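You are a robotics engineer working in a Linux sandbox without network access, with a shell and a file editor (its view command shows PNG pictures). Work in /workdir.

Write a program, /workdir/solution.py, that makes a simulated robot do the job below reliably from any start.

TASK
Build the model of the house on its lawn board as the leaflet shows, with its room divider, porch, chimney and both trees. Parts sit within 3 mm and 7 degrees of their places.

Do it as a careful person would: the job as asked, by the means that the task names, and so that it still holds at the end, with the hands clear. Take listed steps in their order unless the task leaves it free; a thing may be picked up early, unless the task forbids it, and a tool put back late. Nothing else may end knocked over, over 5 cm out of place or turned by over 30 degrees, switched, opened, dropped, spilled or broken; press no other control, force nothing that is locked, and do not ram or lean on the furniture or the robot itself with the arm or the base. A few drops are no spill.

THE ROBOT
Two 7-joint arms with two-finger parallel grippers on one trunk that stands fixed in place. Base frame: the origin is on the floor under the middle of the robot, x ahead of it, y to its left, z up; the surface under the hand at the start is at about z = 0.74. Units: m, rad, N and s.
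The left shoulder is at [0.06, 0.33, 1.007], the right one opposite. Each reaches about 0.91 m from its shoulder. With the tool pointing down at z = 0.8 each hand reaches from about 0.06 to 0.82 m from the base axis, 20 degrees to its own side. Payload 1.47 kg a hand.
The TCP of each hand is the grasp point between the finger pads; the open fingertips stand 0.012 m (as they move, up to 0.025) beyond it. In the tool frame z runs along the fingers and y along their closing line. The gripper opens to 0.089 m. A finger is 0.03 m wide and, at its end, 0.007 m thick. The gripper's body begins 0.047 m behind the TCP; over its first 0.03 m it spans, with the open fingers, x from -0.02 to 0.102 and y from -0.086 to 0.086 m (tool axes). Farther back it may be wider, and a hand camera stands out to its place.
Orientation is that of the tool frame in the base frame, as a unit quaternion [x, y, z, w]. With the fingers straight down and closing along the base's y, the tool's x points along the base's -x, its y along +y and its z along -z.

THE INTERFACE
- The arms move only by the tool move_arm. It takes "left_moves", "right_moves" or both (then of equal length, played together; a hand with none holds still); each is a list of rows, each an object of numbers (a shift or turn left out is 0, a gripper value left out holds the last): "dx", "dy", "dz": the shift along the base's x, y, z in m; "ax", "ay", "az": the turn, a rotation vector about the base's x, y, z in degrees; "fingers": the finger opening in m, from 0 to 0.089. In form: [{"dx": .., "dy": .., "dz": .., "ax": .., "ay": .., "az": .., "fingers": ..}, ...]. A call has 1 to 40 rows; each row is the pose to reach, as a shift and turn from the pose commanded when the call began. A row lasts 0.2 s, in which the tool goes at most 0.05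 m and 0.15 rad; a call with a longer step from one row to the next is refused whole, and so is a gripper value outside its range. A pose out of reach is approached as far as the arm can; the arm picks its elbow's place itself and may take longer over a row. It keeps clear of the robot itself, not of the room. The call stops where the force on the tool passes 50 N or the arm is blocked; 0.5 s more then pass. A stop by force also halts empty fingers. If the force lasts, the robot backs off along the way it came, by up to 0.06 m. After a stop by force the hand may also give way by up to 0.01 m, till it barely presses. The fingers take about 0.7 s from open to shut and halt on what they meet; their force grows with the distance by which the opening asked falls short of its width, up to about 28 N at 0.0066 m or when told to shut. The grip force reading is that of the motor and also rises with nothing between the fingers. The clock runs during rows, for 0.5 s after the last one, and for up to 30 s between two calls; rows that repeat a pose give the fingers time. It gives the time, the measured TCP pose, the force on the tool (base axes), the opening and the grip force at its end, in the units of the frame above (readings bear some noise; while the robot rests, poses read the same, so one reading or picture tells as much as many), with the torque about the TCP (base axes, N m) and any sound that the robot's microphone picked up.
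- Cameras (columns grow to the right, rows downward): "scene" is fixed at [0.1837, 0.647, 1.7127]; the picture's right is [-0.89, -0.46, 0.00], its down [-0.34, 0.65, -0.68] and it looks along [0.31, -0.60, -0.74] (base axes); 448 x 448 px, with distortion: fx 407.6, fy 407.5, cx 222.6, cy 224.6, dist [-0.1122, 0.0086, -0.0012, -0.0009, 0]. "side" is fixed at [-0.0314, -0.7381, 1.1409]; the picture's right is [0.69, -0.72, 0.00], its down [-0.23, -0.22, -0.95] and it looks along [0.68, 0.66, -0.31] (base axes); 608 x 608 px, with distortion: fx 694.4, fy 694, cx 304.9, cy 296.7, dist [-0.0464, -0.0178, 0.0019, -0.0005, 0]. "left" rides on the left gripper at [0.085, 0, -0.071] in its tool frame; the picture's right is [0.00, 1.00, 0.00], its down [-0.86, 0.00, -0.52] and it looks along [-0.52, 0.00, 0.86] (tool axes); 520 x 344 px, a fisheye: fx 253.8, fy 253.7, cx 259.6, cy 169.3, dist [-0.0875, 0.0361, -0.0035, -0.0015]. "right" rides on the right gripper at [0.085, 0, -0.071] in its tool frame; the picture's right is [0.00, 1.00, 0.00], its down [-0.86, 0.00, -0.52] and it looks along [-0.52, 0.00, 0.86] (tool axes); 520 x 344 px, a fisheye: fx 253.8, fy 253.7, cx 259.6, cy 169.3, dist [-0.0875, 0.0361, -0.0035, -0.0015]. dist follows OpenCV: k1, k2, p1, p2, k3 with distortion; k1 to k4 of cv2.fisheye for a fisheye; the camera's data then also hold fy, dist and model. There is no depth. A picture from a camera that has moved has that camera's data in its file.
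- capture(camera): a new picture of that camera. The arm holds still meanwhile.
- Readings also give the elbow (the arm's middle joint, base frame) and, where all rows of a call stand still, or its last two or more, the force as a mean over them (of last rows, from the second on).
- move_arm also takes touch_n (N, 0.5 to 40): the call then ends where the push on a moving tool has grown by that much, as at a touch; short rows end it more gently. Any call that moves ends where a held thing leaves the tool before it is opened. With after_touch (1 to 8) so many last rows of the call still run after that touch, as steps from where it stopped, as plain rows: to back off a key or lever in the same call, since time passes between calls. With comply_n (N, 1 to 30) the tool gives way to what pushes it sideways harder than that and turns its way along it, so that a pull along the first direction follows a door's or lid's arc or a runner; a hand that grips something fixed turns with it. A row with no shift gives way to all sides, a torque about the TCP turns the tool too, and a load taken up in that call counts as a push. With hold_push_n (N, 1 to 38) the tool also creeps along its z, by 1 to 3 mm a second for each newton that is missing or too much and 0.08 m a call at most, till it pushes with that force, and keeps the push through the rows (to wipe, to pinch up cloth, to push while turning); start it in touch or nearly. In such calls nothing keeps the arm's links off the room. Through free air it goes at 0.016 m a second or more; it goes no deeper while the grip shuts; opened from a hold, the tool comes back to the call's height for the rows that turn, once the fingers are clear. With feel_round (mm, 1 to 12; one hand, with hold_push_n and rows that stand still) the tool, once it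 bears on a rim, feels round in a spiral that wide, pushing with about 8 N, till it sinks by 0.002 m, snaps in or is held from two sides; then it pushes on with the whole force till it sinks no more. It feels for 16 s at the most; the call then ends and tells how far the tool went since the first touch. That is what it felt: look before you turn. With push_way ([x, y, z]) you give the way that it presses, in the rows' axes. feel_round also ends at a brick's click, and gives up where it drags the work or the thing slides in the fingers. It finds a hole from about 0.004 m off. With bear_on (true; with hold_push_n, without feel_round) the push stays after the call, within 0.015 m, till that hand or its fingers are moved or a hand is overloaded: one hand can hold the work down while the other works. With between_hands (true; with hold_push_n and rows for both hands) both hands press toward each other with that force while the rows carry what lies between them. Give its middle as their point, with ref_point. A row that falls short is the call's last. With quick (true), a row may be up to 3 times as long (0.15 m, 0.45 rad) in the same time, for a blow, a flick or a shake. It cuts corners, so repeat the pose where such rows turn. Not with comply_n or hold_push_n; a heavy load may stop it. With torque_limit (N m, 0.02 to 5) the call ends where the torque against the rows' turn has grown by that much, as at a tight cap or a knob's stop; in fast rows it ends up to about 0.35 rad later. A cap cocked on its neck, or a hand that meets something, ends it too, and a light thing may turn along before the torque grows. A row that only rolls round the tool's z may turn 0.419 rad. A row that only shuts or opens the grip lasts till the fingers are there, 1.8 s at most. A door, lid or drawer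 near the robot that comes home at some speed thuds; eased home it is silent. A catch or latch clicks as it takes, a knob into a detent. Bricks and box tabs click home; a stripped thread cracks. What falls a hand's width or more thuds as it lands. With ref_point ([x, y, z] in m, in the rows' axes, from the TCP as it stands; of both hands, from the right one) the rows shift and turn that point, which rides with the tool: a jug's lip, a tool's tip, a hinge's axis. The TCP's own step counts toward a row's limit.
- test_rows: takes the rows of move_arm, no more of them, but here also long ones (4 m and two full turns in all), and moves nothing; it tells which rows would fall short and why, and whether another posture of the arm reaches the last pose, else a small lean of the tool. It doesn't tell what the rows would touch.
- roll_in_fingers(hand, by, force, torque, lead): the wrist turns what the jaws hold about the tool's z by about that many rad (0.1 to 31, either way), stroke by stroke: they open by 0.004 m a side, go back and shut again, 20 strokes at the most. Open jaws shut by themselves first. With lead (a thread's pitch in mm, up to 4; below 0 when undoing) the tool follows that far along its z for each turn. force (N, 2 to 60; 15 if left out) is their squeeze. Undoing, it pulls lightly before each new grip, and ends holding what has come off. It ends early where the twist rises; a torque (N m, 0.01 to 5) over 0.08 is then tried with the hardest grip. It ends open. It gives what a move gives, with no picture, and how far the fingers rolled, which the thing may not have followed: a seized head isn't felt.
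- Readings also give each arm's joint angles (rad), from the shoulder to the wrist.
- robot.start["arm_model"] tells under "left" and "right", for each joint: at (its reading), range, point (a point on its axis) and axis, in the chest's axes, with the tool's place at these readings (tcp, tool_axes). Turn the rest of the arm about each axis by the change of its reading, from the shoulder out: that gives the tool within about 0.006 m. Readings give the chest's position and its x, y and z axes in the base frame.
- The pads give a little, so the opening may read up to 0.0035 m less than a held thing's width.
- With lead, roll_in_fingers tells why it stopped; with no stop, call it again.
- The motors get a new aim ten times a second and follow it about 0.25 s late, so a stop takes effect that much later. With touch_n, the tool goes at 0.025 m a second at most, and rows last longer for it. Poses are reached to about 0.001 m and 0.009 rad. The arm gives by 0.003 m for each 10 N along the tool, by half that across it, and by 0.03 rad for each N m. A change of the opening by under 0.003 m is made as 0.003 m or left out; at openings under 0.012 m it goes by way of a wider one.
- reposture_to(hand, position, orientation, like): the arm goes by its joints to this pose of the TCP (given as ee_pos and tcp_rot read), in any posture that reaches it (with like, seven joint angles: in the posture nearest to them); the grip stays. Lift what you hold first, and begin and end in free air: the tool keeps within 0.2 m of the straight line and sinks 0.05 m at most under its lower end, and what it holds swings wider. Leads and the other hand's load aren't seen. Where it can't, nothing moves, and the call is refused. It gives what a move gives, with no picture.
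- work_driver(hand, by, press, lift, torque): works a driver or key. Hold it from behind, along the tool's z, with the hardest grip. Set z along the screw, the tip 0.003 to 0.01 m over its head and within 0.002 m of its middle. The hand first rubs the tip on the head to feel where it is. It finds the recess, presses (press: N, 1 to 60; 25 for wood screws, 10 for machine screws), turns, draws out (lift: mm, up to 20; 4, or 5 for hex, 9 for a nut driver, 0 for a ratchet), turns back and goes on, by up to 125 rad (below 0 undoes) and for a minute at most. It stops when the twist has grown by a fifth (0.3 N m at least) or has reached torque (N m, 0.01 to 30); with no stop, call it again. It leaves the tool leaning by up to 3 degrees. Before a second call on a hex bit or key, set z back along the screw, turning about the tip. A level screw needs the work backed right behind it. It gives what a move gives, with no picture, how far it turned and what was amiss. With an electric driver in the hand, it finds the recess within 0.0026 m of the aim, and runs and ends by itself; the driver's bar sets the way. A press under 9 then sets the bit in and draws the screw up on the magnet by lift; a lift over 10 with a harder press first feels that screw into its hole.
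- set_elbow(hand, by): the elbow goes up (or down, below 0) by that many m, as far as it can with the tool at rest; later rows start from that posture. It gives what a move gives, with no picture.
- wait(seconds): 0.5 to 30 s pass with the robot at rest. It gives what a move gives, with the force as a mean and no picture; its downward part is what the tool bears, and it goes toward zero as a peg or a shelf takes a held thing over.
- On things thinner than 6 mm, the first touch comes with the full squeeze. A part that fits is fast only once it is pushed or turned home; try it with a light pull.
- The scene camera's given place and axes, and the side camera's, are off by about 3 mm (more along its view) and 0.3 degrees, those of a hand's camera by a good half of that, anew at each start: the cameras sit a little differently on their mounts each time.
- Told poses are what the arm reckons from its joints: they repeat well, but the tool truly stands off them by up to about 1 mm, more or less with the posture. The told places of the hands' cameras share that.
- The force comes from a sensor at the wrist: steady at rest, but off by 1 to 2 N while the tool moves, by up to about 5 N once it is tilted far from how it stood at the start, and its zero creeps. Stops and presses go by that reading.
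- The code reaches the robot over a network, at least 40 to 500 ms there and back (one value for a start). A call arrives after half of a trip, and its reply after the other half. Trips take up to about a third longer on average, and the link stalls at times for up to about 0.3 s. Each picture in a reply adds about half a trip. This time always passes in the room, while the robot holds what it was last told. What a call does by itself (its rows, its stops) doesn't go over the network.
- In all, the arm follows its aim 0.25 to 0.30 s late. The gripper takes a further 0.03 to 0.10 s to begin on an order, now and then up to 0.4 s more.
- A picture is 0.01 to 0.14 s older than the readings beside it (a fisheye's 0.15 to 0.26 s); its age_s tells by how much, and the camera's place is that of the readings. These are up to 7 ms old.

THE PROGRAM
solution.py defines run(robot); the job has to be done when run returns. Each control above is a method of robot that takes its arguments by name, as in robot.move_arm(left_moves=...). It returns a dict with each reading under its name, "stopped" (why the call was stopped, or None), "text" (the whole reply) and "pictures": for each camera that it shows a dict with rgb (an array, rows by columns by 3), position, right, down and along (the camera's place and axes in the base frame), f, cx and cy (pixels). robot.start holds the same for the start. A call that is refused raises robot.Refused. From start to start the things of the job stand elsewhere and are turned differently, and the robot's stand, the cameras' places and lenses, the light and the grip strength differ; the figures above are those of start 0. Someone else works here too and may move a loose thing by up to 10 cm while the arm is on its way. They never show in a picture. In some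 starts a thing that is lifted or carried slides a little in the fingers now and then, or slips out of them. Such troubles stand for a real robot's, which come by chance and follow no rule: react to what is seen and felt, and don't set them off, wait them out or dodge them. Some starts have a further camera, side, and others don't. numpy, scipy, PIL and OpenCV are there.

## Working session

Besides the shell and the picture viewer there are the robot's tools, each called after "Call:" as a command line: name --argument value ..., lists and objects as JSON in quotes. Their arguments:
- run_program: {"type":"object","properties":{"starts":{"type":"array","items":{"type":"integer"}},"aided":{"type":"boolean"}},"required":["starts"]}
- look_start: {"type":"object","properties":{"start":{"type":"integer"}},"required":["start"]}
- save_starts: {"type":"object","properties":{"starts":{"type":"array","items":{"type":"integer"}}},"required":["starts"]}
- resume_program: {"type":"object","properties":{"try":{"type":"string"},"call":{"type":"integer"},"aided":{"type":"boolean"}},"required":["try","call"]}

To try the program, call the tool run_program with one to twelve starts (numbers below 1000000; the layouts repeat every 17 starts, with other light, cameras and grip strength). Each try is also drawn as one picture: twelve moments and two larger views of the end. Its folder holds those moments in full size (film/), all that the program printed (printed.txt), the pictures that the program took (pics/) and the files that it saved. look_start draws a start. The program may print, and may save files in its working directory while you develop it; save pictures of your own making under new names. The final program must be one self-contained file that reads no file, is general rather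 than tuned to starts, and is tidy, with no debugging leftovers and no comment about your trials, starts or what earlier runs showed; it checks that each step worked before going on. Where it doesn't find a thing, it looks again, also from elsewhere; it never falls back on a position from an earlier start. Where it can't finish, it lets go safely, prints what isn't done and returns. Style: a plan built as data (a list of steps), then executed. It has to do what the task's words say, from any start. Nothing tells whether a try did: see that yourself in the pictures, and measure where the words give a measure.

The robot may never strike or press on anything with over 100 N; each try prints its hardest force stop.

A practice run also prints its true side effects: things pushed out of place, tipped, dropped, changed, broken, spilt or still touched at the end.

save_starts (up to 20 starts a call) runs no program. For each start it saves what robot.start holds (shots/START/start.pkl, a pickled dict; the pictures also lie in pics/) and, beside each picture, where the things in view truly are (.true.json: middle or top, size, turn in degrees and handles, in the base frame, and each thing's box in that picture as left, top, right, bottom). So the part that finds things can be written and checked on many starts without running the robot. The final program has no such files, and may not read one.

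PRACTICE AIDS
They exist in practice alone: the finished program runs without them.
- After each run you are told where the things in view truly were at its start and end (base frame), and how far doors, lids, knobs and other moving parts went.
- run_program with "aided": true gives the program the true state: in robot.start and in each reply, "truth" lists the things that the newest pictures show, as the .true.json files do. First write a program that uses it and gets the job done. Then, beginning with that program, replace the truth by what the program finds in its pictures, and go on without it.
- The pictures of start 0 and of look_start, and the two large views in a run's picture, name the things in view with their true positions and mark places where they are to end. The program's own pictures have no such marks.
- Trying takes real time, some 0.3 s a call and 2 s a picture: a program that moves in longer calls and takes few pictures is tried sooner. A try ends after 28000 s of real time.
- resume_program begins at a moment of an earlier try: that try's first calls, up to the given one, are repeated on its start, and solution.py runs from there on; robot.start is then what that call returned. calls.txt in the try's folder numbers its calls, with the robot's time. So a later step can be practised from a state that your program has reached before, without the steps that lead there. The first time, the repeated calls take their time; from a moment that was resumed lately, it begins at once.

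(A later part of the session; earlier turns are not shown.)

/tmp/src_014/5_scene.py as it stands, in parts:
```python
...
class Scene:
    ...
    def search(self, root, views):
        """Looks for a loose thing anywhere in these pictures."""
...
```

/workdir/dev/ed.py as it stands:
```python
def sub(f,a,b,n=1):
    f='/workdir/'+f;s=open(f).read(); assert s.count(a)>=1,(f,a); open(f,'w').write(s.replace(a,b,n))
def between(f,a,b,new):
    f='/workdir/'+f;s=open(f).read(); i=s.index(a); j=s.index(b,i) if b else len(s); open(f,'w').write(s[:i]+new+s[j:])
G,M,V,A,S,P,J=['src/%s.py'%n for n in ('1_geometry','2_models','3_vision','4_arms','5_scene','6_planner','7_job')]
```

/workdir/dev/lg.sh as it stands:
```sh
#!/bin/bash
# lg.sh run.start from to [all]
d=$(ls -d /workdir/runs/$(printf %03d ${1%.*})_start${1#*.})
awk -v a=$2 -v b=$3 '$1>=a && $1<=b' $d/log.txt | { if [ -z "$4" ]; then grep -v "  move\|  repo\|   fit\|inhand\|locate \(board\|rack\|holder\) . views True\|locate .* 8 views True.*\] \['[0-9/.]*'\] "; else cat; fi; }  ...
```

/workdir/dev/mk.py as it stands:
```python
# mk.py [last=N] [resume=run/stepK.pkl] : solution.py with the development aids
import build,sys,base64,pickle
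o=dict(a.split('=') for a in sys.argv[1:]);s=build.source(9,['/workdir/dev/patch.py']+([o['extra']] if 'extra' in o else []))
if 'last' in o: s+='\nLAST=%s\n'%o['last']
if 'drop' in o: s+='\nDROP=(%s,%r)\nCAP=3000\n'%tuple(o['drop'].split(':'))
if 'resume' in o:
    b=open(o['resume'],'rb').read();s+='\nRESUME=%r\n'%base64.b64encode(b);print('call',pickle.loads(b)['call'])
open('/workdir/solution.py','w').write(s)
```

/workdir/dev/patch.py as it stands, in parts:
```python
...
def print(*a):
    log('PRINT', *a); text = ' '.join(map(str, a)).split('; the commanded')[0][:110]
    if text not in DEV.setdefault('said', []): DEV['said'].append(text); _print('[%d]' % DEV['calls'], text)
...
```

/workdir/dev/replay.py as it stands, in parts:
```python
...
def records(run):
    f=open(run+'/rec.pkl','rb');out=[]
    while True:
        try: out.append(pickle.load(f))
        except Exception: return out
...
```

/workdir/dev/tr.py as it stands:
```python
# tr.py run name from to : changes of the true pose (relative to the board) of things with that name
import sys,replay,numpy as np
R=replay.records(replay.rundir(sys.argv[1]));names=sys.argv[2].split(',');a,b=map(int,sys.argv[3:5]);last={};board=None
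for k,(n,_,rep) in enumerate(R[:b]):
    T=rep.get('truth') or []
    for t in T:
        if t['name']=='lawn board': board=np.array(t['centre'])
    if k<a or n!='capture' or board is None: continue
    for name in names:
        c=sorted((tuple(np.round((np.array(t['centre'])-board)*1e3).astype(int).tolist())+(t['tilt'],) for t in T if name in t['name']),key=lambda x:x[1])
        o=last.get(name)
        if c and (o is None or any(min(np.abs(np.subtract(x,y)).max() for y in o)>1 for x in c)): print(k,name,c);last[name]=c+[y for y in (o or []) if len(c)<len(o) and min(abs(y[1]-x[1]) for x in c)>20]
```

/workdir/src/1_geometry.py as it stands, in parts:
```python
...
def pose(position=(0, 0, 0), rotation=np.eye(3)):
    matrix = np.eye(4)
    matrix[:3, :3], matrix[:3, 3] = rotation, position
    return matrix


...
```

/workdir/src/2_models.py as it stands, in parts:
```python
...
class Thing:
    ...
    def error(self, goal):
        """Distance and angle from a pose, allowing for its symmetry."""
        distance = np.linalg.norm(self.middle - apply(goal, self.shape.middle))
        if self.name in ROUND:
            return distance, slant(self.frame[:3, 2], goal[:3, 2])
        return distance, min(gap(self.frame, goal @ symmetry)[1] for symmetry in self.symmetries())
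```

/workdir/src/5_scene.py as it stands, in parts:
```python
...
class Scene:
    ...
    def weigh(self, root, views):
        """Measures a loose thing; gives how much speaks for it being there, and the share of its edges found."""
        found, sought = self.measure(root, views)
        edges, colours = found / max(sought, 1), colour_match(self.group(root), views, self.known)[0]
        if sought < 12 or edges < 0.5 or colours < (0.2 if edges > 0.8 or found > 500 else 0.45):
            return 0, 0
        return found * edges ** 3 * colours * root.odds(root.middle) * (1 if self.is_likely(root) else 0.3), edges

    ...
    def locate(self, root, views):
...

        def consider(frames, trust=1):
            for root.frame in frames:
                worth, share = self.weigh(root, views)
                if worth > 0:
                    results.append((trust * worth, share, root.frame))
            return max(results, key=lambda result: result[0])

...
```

View /workdir/view/a.png

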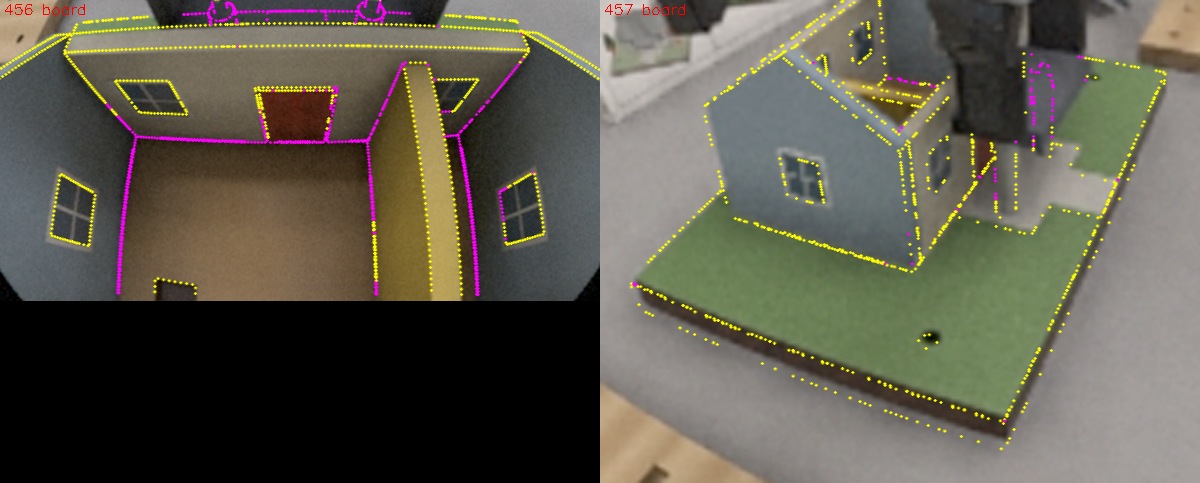

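```bash
cd /workdir/dev; export OMP_NUM_THREADS=1 OPENBLAS_NUM_THREADS=1; python3 - <<'EOF'
from ed import *
sub(S,'''        if sought < 12 or edges < 0.5 or colours < (0.2 if edges > 0.8 or found > 500 else 0.45):
            return 0, 0''','''        least_edges, least_colours = (0.35, 0.2) if found > 500 else (0.5, 0.2 if edges > 0.8 else 0.45)
        if sought < 12 or edges < least_edges or colours < least_colours:
            return 0, 0''')
EOF
W=200 ./lg.sh 20.123 38 62 all | grep -v "move\|repo"; python3 tr.py 20.123 "wall holder,divider" 0 70; cat > mv.py <<'EOF'
# mv.py patterns: true jumps of things between two captures when no hand was near
import sys,glob,replay,numpy as np
for p in sys.argv[1:]:
  for d in sorted(glob.glob('/workdir/runs/'+p)):
    try: R=replay.records(d)
    except Exception: continue
    last={};near={}
    for k,(n,_,rep) in enumerate(R):
        for h in ('left','right'):
            if h+'_ee_pos' in rep:
                for name,(c,_) in last.items():
                    if np.linalg.norm(np.array(rep[h+'_ee_pos'])-c)<0.14: near[name]=True
        if n!='capture': continue
        for t in rep.get('truth') or []:
            name=t['name'];c=np.array(t['centre'])
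            if name in ('gable wall','porch column'): continue
            if name in last and np.linalg.norm(c-last[name][0])>0.012 and not near.get(name): print(d[-12:],last[name][1],k,name,((c-last[name][0])*1e3).round(),c)
            last[name]=(c,k);near[name]=False
EOF
python3 mv.py '019*' '020*' | grep -v "wall\b.*" | head -30
```

```text
 38 105 grip l 0.089 w88.8 F [-0.2, 0.1, -0.2]
 40 107 locate canopy 1 views True [511.7 462.1 744.9] tilt 0 true[-1.3 0.1 -0.1] t0 [0.2 0.1 -0.3 -0. 0.1 -0. ] [80/0.84] 0.4s
 40 107 TAKE divider left tilt 10/10 stretch 0.87/0.69 hold [2.4 0. 71.4] to [623. 284.4 750.2]
 45 118 locate rack 1 views True [776. 286.9 749.8] tilt 0 true[-0. -0.1 0.8] t0 [19.6 81.6 0.5 -0.1 -0.2 84.8] [350/0.83, 57/0.58] 7.7s
 45 118 locate rack 1 views True [776. 286.9 749.8] tilt 0 true[-0. -0.1 0.8] t0 [0. 0. 0. 0. -0. 0.] [349/0.83] 1.1s
 45 118 TAKE divider left tilt 0/0 stretch 0.86/0.68 hold [-0. 0. 71.6] to [568.4 273.4 750.5]
 47 123 locate board 1 views True [680.5 -0.2 750.2] tilt 0 true[0.5 -0.2 0.2] t0 [0.6 -0.4 -0. -0.1 -0.1 0.2] [20/1.00] 0.1s
 47 123 locate rack 1 views True [775.8 287.5 749.9] tilt 0 true[-0.2 0.5 0.9] t0 [-0.1 0.7 0.1 -0. 0.3 0.1] [792/0.98] 1.0s
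 49 126 locate rack 1 views True [776.4 288.1 750. ] tilt 0 true[0.4 1.1 1. ] t0 [0.5 0.6 0.1 -0.1 -0.3 -0.1] [877/0.92] 1.5s
 49 126 fit [49] divider [0. 0. -0. -0. -0. 0.] [146 147] c0.86 true[0.5 1.5 0.8] t0 | rack [0. -0. 0. -0. -0. -0.] [1132 1249] c0.88 true[0.4 1.1 1. ] t0
 53 133 grip l 0 w8.1 F [0.2, -0.1, 0.2]
 56 140 locate rack 1 views True [655.5 280.5 749.9] tilt 0 true[0.5 1.5 0.9] t0 [-1.2 0.4 -0.1 -0.1 0.2 0.1] [686/0.97] 1.2s
 58 143 grip l 0.019 w18.9 F [0.1, -0.2, 0.2]
 60 144 locate rack 1 views True [655.6 280.3 749.7] tilt 0 true[0.6 1.3 0.7] t0 [0.1 -0.3 -0.3 0.1 -0.1 0. ] [738/0.88] 1.1s
 60 144 fit [60] divider [-0.1 -0. -0. 0. -0.7 0. ] [146 148] c0.82 true[0.2 1.5 0.5] t0 | rack [0.1 -0. -0.1 -0.1 -0. -0. ] [1172 1217] c0.90 true[0.7 1.3 0.6] t0
 60 144 sight divider on rack [0. -88.7 -8.3] lean [-0.1 -0.3] yaw 0.1 true[-0.1 1.5 0.1] t0
 60 144 STEP 2 build divider real 336 cpu 53
 60 144 TAKE divider left tilt 10/10 stretch 0.69/0.92 hold [2.4 0. 71.4] to [705.4 34.9 752.1]
4 divider [(8, 281, 34, 0)]
6 wall holder [(96, 287, -1, 0)]
56 wall holder [(-25, 279, -1, 0)]
56 divider [(-114, 273, 35, 1)]
019_start104 612 618 porch canopy [-310. -549.  188.] [ 0.301 -0.497  1.008]
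019_start104 628 630 porch canopy [200.  20.   0.] [ 0.618 -0.359  1.008]
019_start104 630 632 porch canopy [ -1. 259.   0.] [ 0.617 -0.1    1.008]
019_start104 632 634 porch canopy [-199.    0.    1.] [ 0.418 -0.1    1.009]
019_start106 546 552 model chimney [29.  4.  0.] [ 0.73  -0.048  0.82 ]
019_start109 593 599 porch canopy [-276. -546.  188.] [ 0.302 -0.494  1.009]
019_start109 609 611 porch canopy [199.  20.   0.] [ 0.619 -0.36   1.007]
019_start109 611 613 porch canopy [  0. 259.   0.] [ 0.619 -0.101  1.007]
019_start109 613 615 porch canopy [-199.    0.    0.] [ 0.42  -0.101  1.007]
020_start119 457 463 porch canopy [-275. -494.  191.] [ 0.302 -0.494  1.004]
020_start119 473 475 porch canopy [201.  20.   0.] [ 0.62  -0.359  1.003]
020_start119 475 477 porch canopy [ -1. 260.   1.] [ 0.619 -0.099  1.004]
020_start119 477 479 porch canopy [-201.   -2.   -2.] [ 0.418 -0.101  1.002]
020_start123 612 617 model chimney [32.  1.  0.] [ 0.729 -0.048  0.82 ]
```

```bash
cd /workdir/dev; export OMP_NUM_THREADS=1 OPENBLAS_NUM_THREADS=1; W=230 ./lg.sh 20.123 0 20 all | grep "locate\|calib"; for d in ../runs/020*; do echo $d $(awk '$1==20 && /locate/' $d/log.txt | tail -7 | sed 's/ \+/ /g' | python3 -c "
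import sys,re
for l in sys.stdin:
    m=re.search(r'locate (\w+).*true\[(.*?)\].*\[(.*)\] [\d.]+s',l)
    print(m[1],max(abs(float(x)) for x in m[2].split()),m[3].split(',')[0].strip(\"'\"),end=' | ') if m else print('??',l[:50])"); done; cat sv.py
```

```text
 10 19 calib left [1.7 2.7 -0.4 0. 0. 0. ] [155.6 147.2 142.2]
 20 38 calib right [-0. 2.5 1.7 0. 0. 0.1] [171.2 164.9 159.4]
 20 38 locate board 8 views True [679.9 0.2 750.2] tilt 0 true[-0.1 0.2 0.2] t0 NEW [3293/0.99, ] 8.4s
 20 38 locate rack 8 views True [776. 287.3 748.8] tilt 0 true[-0. 0.3 -0.2] t0 NEW [1261/0.92, 158/0.56] 13.8s
 20 38 locate holder 8 views True [560.3 -269.9 748.8] tilt 0 true[0.3 0.1 -0.2] t0 NEW [937/0.96, 944/0.97] 9.6s
 20 38 locate roof 8 views True [729.7 -298.3 771.9] tilt 0 true[-0.3 0.7 0.9] t0 NEW [365/0.88, 370/0.88, 365/0.88, 367/0.88, 95/0.88, 101/0.63, ] 28.0s
 20 38 locate canopy 8 views True [517.2 138.8 745.1] tilt 0 true[0.2 -0.2 0.1] t0 NEW [362/0.95, 364/0.96, 362/0.95, 357/0.95, ] 26.9s
 20 38 locate maple 8 views True [468.7 -327. 772. ] tilt 0 true[0.7 0. -0. ] t0 NEW [127/0.99, 76/0.87, 64/0.81, 53/0.78, 49/0.79, 126/0.99, 21/0.82, 20/0.80, 21/0.81, 16/0.79] 33.1s
 20 38 locate fir 8 views True [556.1 40. 755. ] tilt 101 true[0.1 1. -0. ] t101 NEW [200/0.90, 103/0.76, 200/0.90, 29/0.57, 226/0.90, 242/0.92, ] 40.6s
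 20 38 locate board 8 views True [679.9 0.2 750.2] tilt 0 true[-0.1 0.2 0.2] t0 [-0. 0. 0. -0. 0. -0.] [3307/0.99] 2.8s
 20 38 locate rack 8 views True [776. 287.3 748.8] tilt 0 true[-0. 0.3 -0.2] t0 [0. 0. -0. 0. 0. -0.] [1250/0.92] 7.0s
 20 38 locate holder 8 views True [560.3 -269.9 748.8] tilt 0 true[0.3 0.1 -0.2] t0 [0. 0. -0. 0. 0. -0.] [945/0.97] 3.0s
 20 38 locate roof 8 views True [729.9 -298.4 771.6] tilt 0 true[-0.1 0.6 0.6] t0 [0.3 -0.2 -0.2 -0.1 -0. -0.1] [458/0.94] 2.0s
 20 38 locate canopy 8 views True [517.2 138.8 745.1] tilt 0 true[0.2 -0.2 0.1] t0 [0. -0. -0. 0. -0. 0.] [362/0.95] 1.1s
 20 38 locate maple 8 views True [468.7 -327. 772. ] tilt 0 true[0.7 0. -0. ] t0 [-0. 0. 0. 0. -0. 0.1] [126/0.99] 1.0s
 20 38 locate fir 8 views True [556.1 40. 755. ] tilt 101 true[0.1 1. -0. ] t101 [-0. -0. 0. -0. 0. 0.] [242/0.92] 1.5s
../runs/020_start114 board 1.4 3249/0.99 | rack 0.7 2397/0.95 | holder 1.1 716/0.96 | roof 0.8 458/0.92 | canopy 1.4 377/0.99 | maple 1.5 138/0.95 | fir 0.5 112/0.93 |
../runs/020_start115 board 1.2 2921/0.97 | rack 1.0 2315/0.92 | holder 1.7 510/0.88 | roof 1.4 590/0.98 | canopy 1.1 251/0.93 | maple 0.9 87/1.00 | fir 1.1 136/0.94 |
../runs/020_start116 board 1.5 3014/0.99 | rack 1.4 2104/0.97 | holder 1.3 836/0.94 | roof 1.4 327/0.93 | canopy 1.1 205/0.88 | maple 0.7 193/0.98 | fir 0.8 245/0.94 |
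../runs/020_start117 board 1.0 3019/0.99 | rack 1.4 1881/0.93 | holder 0.8 852/0.93 | roof 1.3 269/0.86 | canopy 1.0 311/0.97 | maple 0.9 174/0.98 | fir 1.1 257/0.95 |
../runs/020_start118 board 2.2 2598/0.97 | rack 2.4 1776/0.91 | holder 1.2 483/0.91 | roof 1.7 405/0.90 | canopy 1.8 200/0.96 | maple 1.3 88/0.98 | fir 1.0 91/0.92 |
../runs/020_start119 board 0.7 3046/0.99 | rack 0.9 2077/0.95 | holder 0.3 751/0.94 | roof 1.1 481/0.93 | canopy 1.0 316/0.96 | maple 0.2 123/0.99 | fir 0.5 180/0.96 |
../runs/020_start120
../runs/020_start121
../runs/020_start122
../runs/020_start123 board 0.2 3307/0.99 | rack 0.3 1250/0.92 | holder 0.3 945/0.97 | roof 0.6 458/0.94 | canopy 0.2 362/0.95 | maple 0.7 126/0.99 | fir 1.0 242/0.92 |
../runs/020_start124 board 1.1 3242/0.99 | rack 1.3 1198/0.88 | holder 1.4 909/0.94 | roof 1.2 459/0.96 | canopy 1.1 248/0.95 | maple 0.4 166/0.99 | fir 1.0 231/0.93 |
../runs/020_start125
# sv.py run.start ... : replays the survey; prints errors against the truth
import sys,replay,numpy as np,time
for a in sys.argv[1:]:
    run=replay.rundir(a);S=replay.load(run);r=replay.Fake(run,21);r.S=S;r.logfile='/tmp/replay_%s.txt'%a;S.DEV['casedir']='/tmp/';S.DEV['sightfile']='/tmp/sights.pkl'
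    S.LAST=0;seen=[];old=S.Job.look
    def look(j,*x,**k):
        v=old(j,*x,**k);seen.extend(v.truth);return v
    S.Job.look=look;S._print=lambda *a:None;t=time.time()
    try: S.run(r)
    except replay.End: print(a,'needed more pictures')
    j=S.DEV['job'];out=[]
    for th in j.scene.loose:
        c=[t_ for t_ in seen if t_['name']==S.TRUE.get(th.name,th.name)]
        if th.local is None: out.append(th.name+':NONE');continue
        if th.name in j.scene.stands or not c: continue
        e=np.linalg.norm(th.middle-c[0]['centre'])*1e3;d=abs(S.slant(th.frame[:3,2],S.Z)-c[0]['tilt'])
        if e>6 or d>4: out.append('%s:%.0fmm/%.0f'%(th.name,e,d))
    print(a,'%.0fs'%(time.time()-t),*out,flush=True)
```

```bash
cd /workdir/dev; export OMP_NUM_THREADS=1 OPENBLAS_NUM_THREADS=1; W=230 ./lg.sh 20.123 21 45 all | grep "locate\|TAKE"; grep -h "locate" ../runs/0{19,20}*/log.txt -H | python3 -c "
import sys,re,numpy as np
for l in sys.stdin:
    m=re.search(r'runs/(\d+_start\d+).*?:\s*(\d+).*locate (\w+).* (\d) views True.*true\[(.*?)\] t(\d+) (NEW|\[.*?\]) (\[.*\])',l)
    if m and m[7]!='NEW' and int(m[4])<=2:
        e=np.linalg.norm([float(x) for x in m[5].split()]);j=np.linalg.norm([float(x) for x in m[7][1:-1].split()][:3])
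        if e>8 and j>8: print(m[1],m[2],m[3],m[4],'err %.0f jump %.0f'%(e,j),m[8].replace(\"'\",'').replace('0/0.00, ','')[:100])
"
```

```text
 23 76 locate canopy 1 views True [517.2 139.1 745.2] tilt 0 true[0.2 0.1 0.2] t0 [0. 0.3 0.1 0. -0. 0.2] [124/1.00] 0.3s
 25 80 locate rack 1 views True [756.4 205.3 749.2] tilt 0 true[-19.6 -81.7 0.2] t0 [-19.6 -82. 0.4 -0.1 -0.1 -84.8] [4/0.73] 6.1s
 25 80 locate canopy 1 views True [516. 139.6 745. ] tilt 0 true[-1. 0.6 -0. ] t0 [-1.2 0.5 -0.2 -0.1 -0.1 -0.3] [157/0.99] 0.5s
 40 107 locate canopy 1 views True [511.7 462.1 744.9] tilt 0 true[-1.3 0.1 -0.1] t0 [0.2 0.1 -0.3 -0. 0.1 -0. ] [80/0.84] 0.4s
 40 107 TAKE divider left tilt 10/10 stretch 0.87/0.69 hold [2.4 0. 71.4] to [623. 284.4 750.2]
 45 118 locate rack 1 views True [776. 286.9 749.8] tilt 0 true[-0. -0.1 0.8] t0 [19.6 81.6 0.5 -0.1 -0.2 84.8] [350/0.83, 57/0.58] 7.7s
 45 118 locate rack 1 views True [776. 286.9 749.8] tilt 0 true[-0. -0.1 0.8] t0 [0. 0. 0. 0. -0. 0.] [349/0.83] 1.1s
 45 118 TAKE divider left tilt 0/0 stretch 0.86/0.68 hold [-0. 0. 71.6] to [568.4 273.4 750.5]
019_start102 882 canopy 1 err 15 jump 15 [36/0.74, 9/0.56, 9/0.56, 18/0.62, 10/0.57, 10/0.57, 28/0.69, 12/0.59, 17/0.64, 8/0.55, 12/0.60, 18/
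019_start102 886 canopy 1 err 9 jump 20 [9/0.53, 1/0.64, 4/0.51, 1/0.67, 5/0.50, 5/0.53, 7/0.60, 6/0.51, 4/0.51, 1/0.65, 4/0.51, 2/0.75, 5/0
019_start106 49 fir 1 err 44 jump 116 [3/0.57, 2/0.59, 2/0.54, 2/0.56, 5/0.70, 3/0.60, 0/0.00]
019_start108 455 column 1 err 419 jump 67 [1/0.56, 3/0.71, 2/0.67]
019_start108 514 column 1 err 119 jump 66 [7/0.56, 9/0.61, 4/0.51]
019_start108 520 column 1 err 110 jump 67 [6/0.63, 3/0.53, 7/0.65, 3/0.52, 7/0.65, 5/0.58, 16/0.68, 10/0.71, 3/0.52, 5/0.58, 3/0.54, 10/0.71, 
019_start108 522 column 1 err 118 jump 72 [8/0.69, 0/0.55, 0/0.53, 0/0.62, 2/0.72, 0/0.52, 0/0.58, 0/0.52, 0/0.55, 2/0.72, 2/0.72, 0/0.52, 0/0
019_start108 524 column 1 err 116 jump 76 [5/0.60, 7/0.66, 7/0.67]
019_start108 528 fir 1 err 38 jump 67 [1/0.57, 11/0.85, 0/0.00]
019_start108 528 column 1 err 122 jump 74 [6/0.59, 3/0.52, 4/0.53, 5/0.56, 15/0.71]
019_start109 406 rack 1 err 44 jump 46 [0/0.54]
019_start112 297 column 1 err 517 jump 253 [0/0.81, 0/0.60, 0/0.00]
019_start112 299 column 1 err 415 jump 226 [0/0.61, 0/0.56, 0/0.57]
019_start112 327 column 1 err 396 jump 140 [0/0.51, 0/0.00]
019_start112 352 column 1 err 400 jump 11 [2/0.67, 0/0.51, 1/0.58, 0/0.58]
019_start112 406 column 1 err 480 jump 276 [0/0.56, 0/0.51, 0/0.00]
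020_start120 337 roof 1 err 51 jump 50 [1/0.64, 2/0.64, 1/0.56, 3/0.71, 4/0.74, 1/0.62, 3/0.73, 1/0.56, 0/0.00]
020_start122 382 column 1 err 301 jump 122 [1/0.51, 4/0.64, 1/0.50, 2/0.53, 2/0.52, 1/0.51, 1/0.51, 0/0.55, 2/0.52, 5/0.67, 8/0.74, 5/0.68, 10/
020_start122 396 column 1 err 266 jump 95 [0/0.54, 5/0.77, 2/0.66, 0/0.54, 0/0.55, 2/0.66, 2/0.62, 6/0.79, 2/0.68, 7/0.81, 4/0.73]
020_start123 25 rack 1 err 84 jump 84 [4/0.73]
020_start124 491 column 1 err 127 jump 92 [2/0.77, 1/0.74, 2/0.77, 1/0.75, 1/0.66, 0/0.65, 1/0.70, 0/0.57, 2/0.81, 0/0.69, 3/0.87, 0/0.65, 1/0
```

```bash
cd /workdir/dev; export OMP_NUM_THREADS=1 OPENBLAS_NUM_THREADS=1; python3 - <<'EOF'
from ed import *
sub(S,'''        def consider(frames, trust=1):
            for root.frame in frames:
                worth, share = self.weigh(root, views)
                if worth > 0:
''','''        def consider(frames, trust=1):
            for root.frame in frames:
                worth, share = self.weigh(root, views)
                is_leap = len(views) < 3 and root.error(results[0][2])[0] > 0.015
                if worth > 15 * is_leap:
''')
EOF
grep -n "locate(" ../src/*.py; sed -n '/def locate/,/def turn_roof/p' ../src/5_scene.py
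```

```text
../src/5_scene.py:185:    def locate(self, root, views):
../src/5_scene.py:262:                    self.locate(root, [view])
../src/7_job.py:119:            if self.scene.locate(root, views) and root is self.board:
../src/7_job.py:132:                        self.scene.locate(other, views)
../src/7_job.py:141:        if base and not self.scene.locate(base, views):
../src/7_job.py:180:            elif not self.scene.locate(root, [view]):
../src/7_job.py:295:        if not self.scene.locate(part, [self.look(hand)]):
../src/7_job.py:415:        if not self.scene.locate(root, [self.look(hand)]):
../src/7_job.py:541:            if self.scene.locate(stand, [self.look(hand)]):
../src/7_job.py:583:        if not self.scene.locate(stand, [self.look(hand)]):
    def locate(self, root, views):
        """Finds a loose thing in these pictures, first of all where it was seen last."""
        results, search, bounds = [(0, 0, root.local)], None, self.bounds.copy()
        bounds[1, 0] = max(bounds[1, 0], *(frame[0, 3] + 0.1 for frame in (root.local, root.last, pose()) if frame is not None))

        def consider(frames, trust=1):
            for root.frame in frames:
                worth, share = self.weigh(root, views)
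                is_leap = len(views) < 3 and root.error(results[0][2])[0] > 0.015
                if worth > 15 * is_leap:
                    results.append((trust * worth, share, root.frame))
            return max(results, key=lambda result: result[0])

        worth, share, frame = consider([] if root.local is None else [root.local])
        for enough in (0.6, 0.5) if root.name in self.stands else (0.78, 0.85, 0.8):
            if share >= enough:
                break
            root.frame = np.eye(4)
            search = search or Search(self.group(root), views, self.known, bounds)
            worth, share, frame = consider(self.candidates(root, search))
        flips = [turned(np.eye(4), about(X, 180), root.shape.middle + rise * MM * Z) for rise in (0, FOOT / 2)]
        if worth and root.name == "canopy":     # it looks the same either way up
            frame = frame @ flips[0] if frame[2, 2] < 0 else frame
        elif worth and root.name not in (*self.stands, *ROUND[1:]) and frame[2, 2] < 0.9 + 0.2 * (len(results) > 2):
            worth, share, frame = consider(frame @ flips, 1 if search else 0.7)
        if worth and root.name in ROUND and abs(frame[2, 2]) < 0.9:     # its roll is made such that y is level
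            side = unit(np.cross(Z, frame[:3, 2]))
            frame = pose(frame[:3, 3], np.c_[np.cross(side, frame[:3, 2]), side, frame[:3, 2]])
        root.local = frame
        if worth and root.name == "roof":
            self.turn_roof(root, views)
        return worth > 0

    def turn_roof(self, roof, views):
```

```bash
cd /workdir/dev; export OMP_NUM_THREADS=1 OPENBLAS_NUM_THREADS=1; python3 - <<'EOF'
from ed import *
sub(S,'''        results, search, bounds = [(0, 0, root.local)], None, self.bounds.copy()
        bounds[1, 0] = max(bounds[1, 0], *(frame[0, 3] + 0.1 for frame in (root.local, root.last, pose()) if frame is not None))
''','''        before = [] if root.local is None else [root.local]
        results, search, bounds = [(0, 0, root.local)], None, self.bounds.copy()
        for frame in before or ([] if root.last is None else [root.last]):
            bounds[1, 0] = max(bounds[1, 0], frame[0, 3] + 0.1)
''')
sub(S,'''                is_leap = len(views) < 3 and root.error(results[0][2])[0] > 0.015
                if worth > 15 * is_leap:
''','''                is_rash = len(views) < 3 and worth < 15 and any(root.error(frame)[0] > 0.015 for frame in before)
                if worth > 0 and not is_rash:
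''')
sub(S,'consider([] if root.local is None else [root.local])','consider(before)')
EOF
python3 fx.py 20.123:25:rack 20.123:45:rack 20.120:597:column | cut -c1-300; python3 pl.py 20.120:608; python3 mk.py drop=0.2:all
```

```text
20.123:25:rack 0/0 c0.03(999,0) 0/33 c0.86(999,0) 7/13 c0.00(999,0) 2/44 c0.77(999,0) 11/15 c0.97(999,0) => False set()
20.120:608 column 1s LAY column r w10 t6/0 s0.68/0.63 hold[-22.   6.  56.] tilt90 | BRING column r w10 t50/40 s0.60/0.86 hold[-24.   6.  54.]
Traceback (most recent call last):
  File "/workdir/dev/fx.py", line 28, in <module>
    if not ok: part.local=None;ims.append(crop(part,views,np.array(truth[0]['centre']),n,300));continue
                                                                   ~~~~~^^^
IndexError: list index out of range
```

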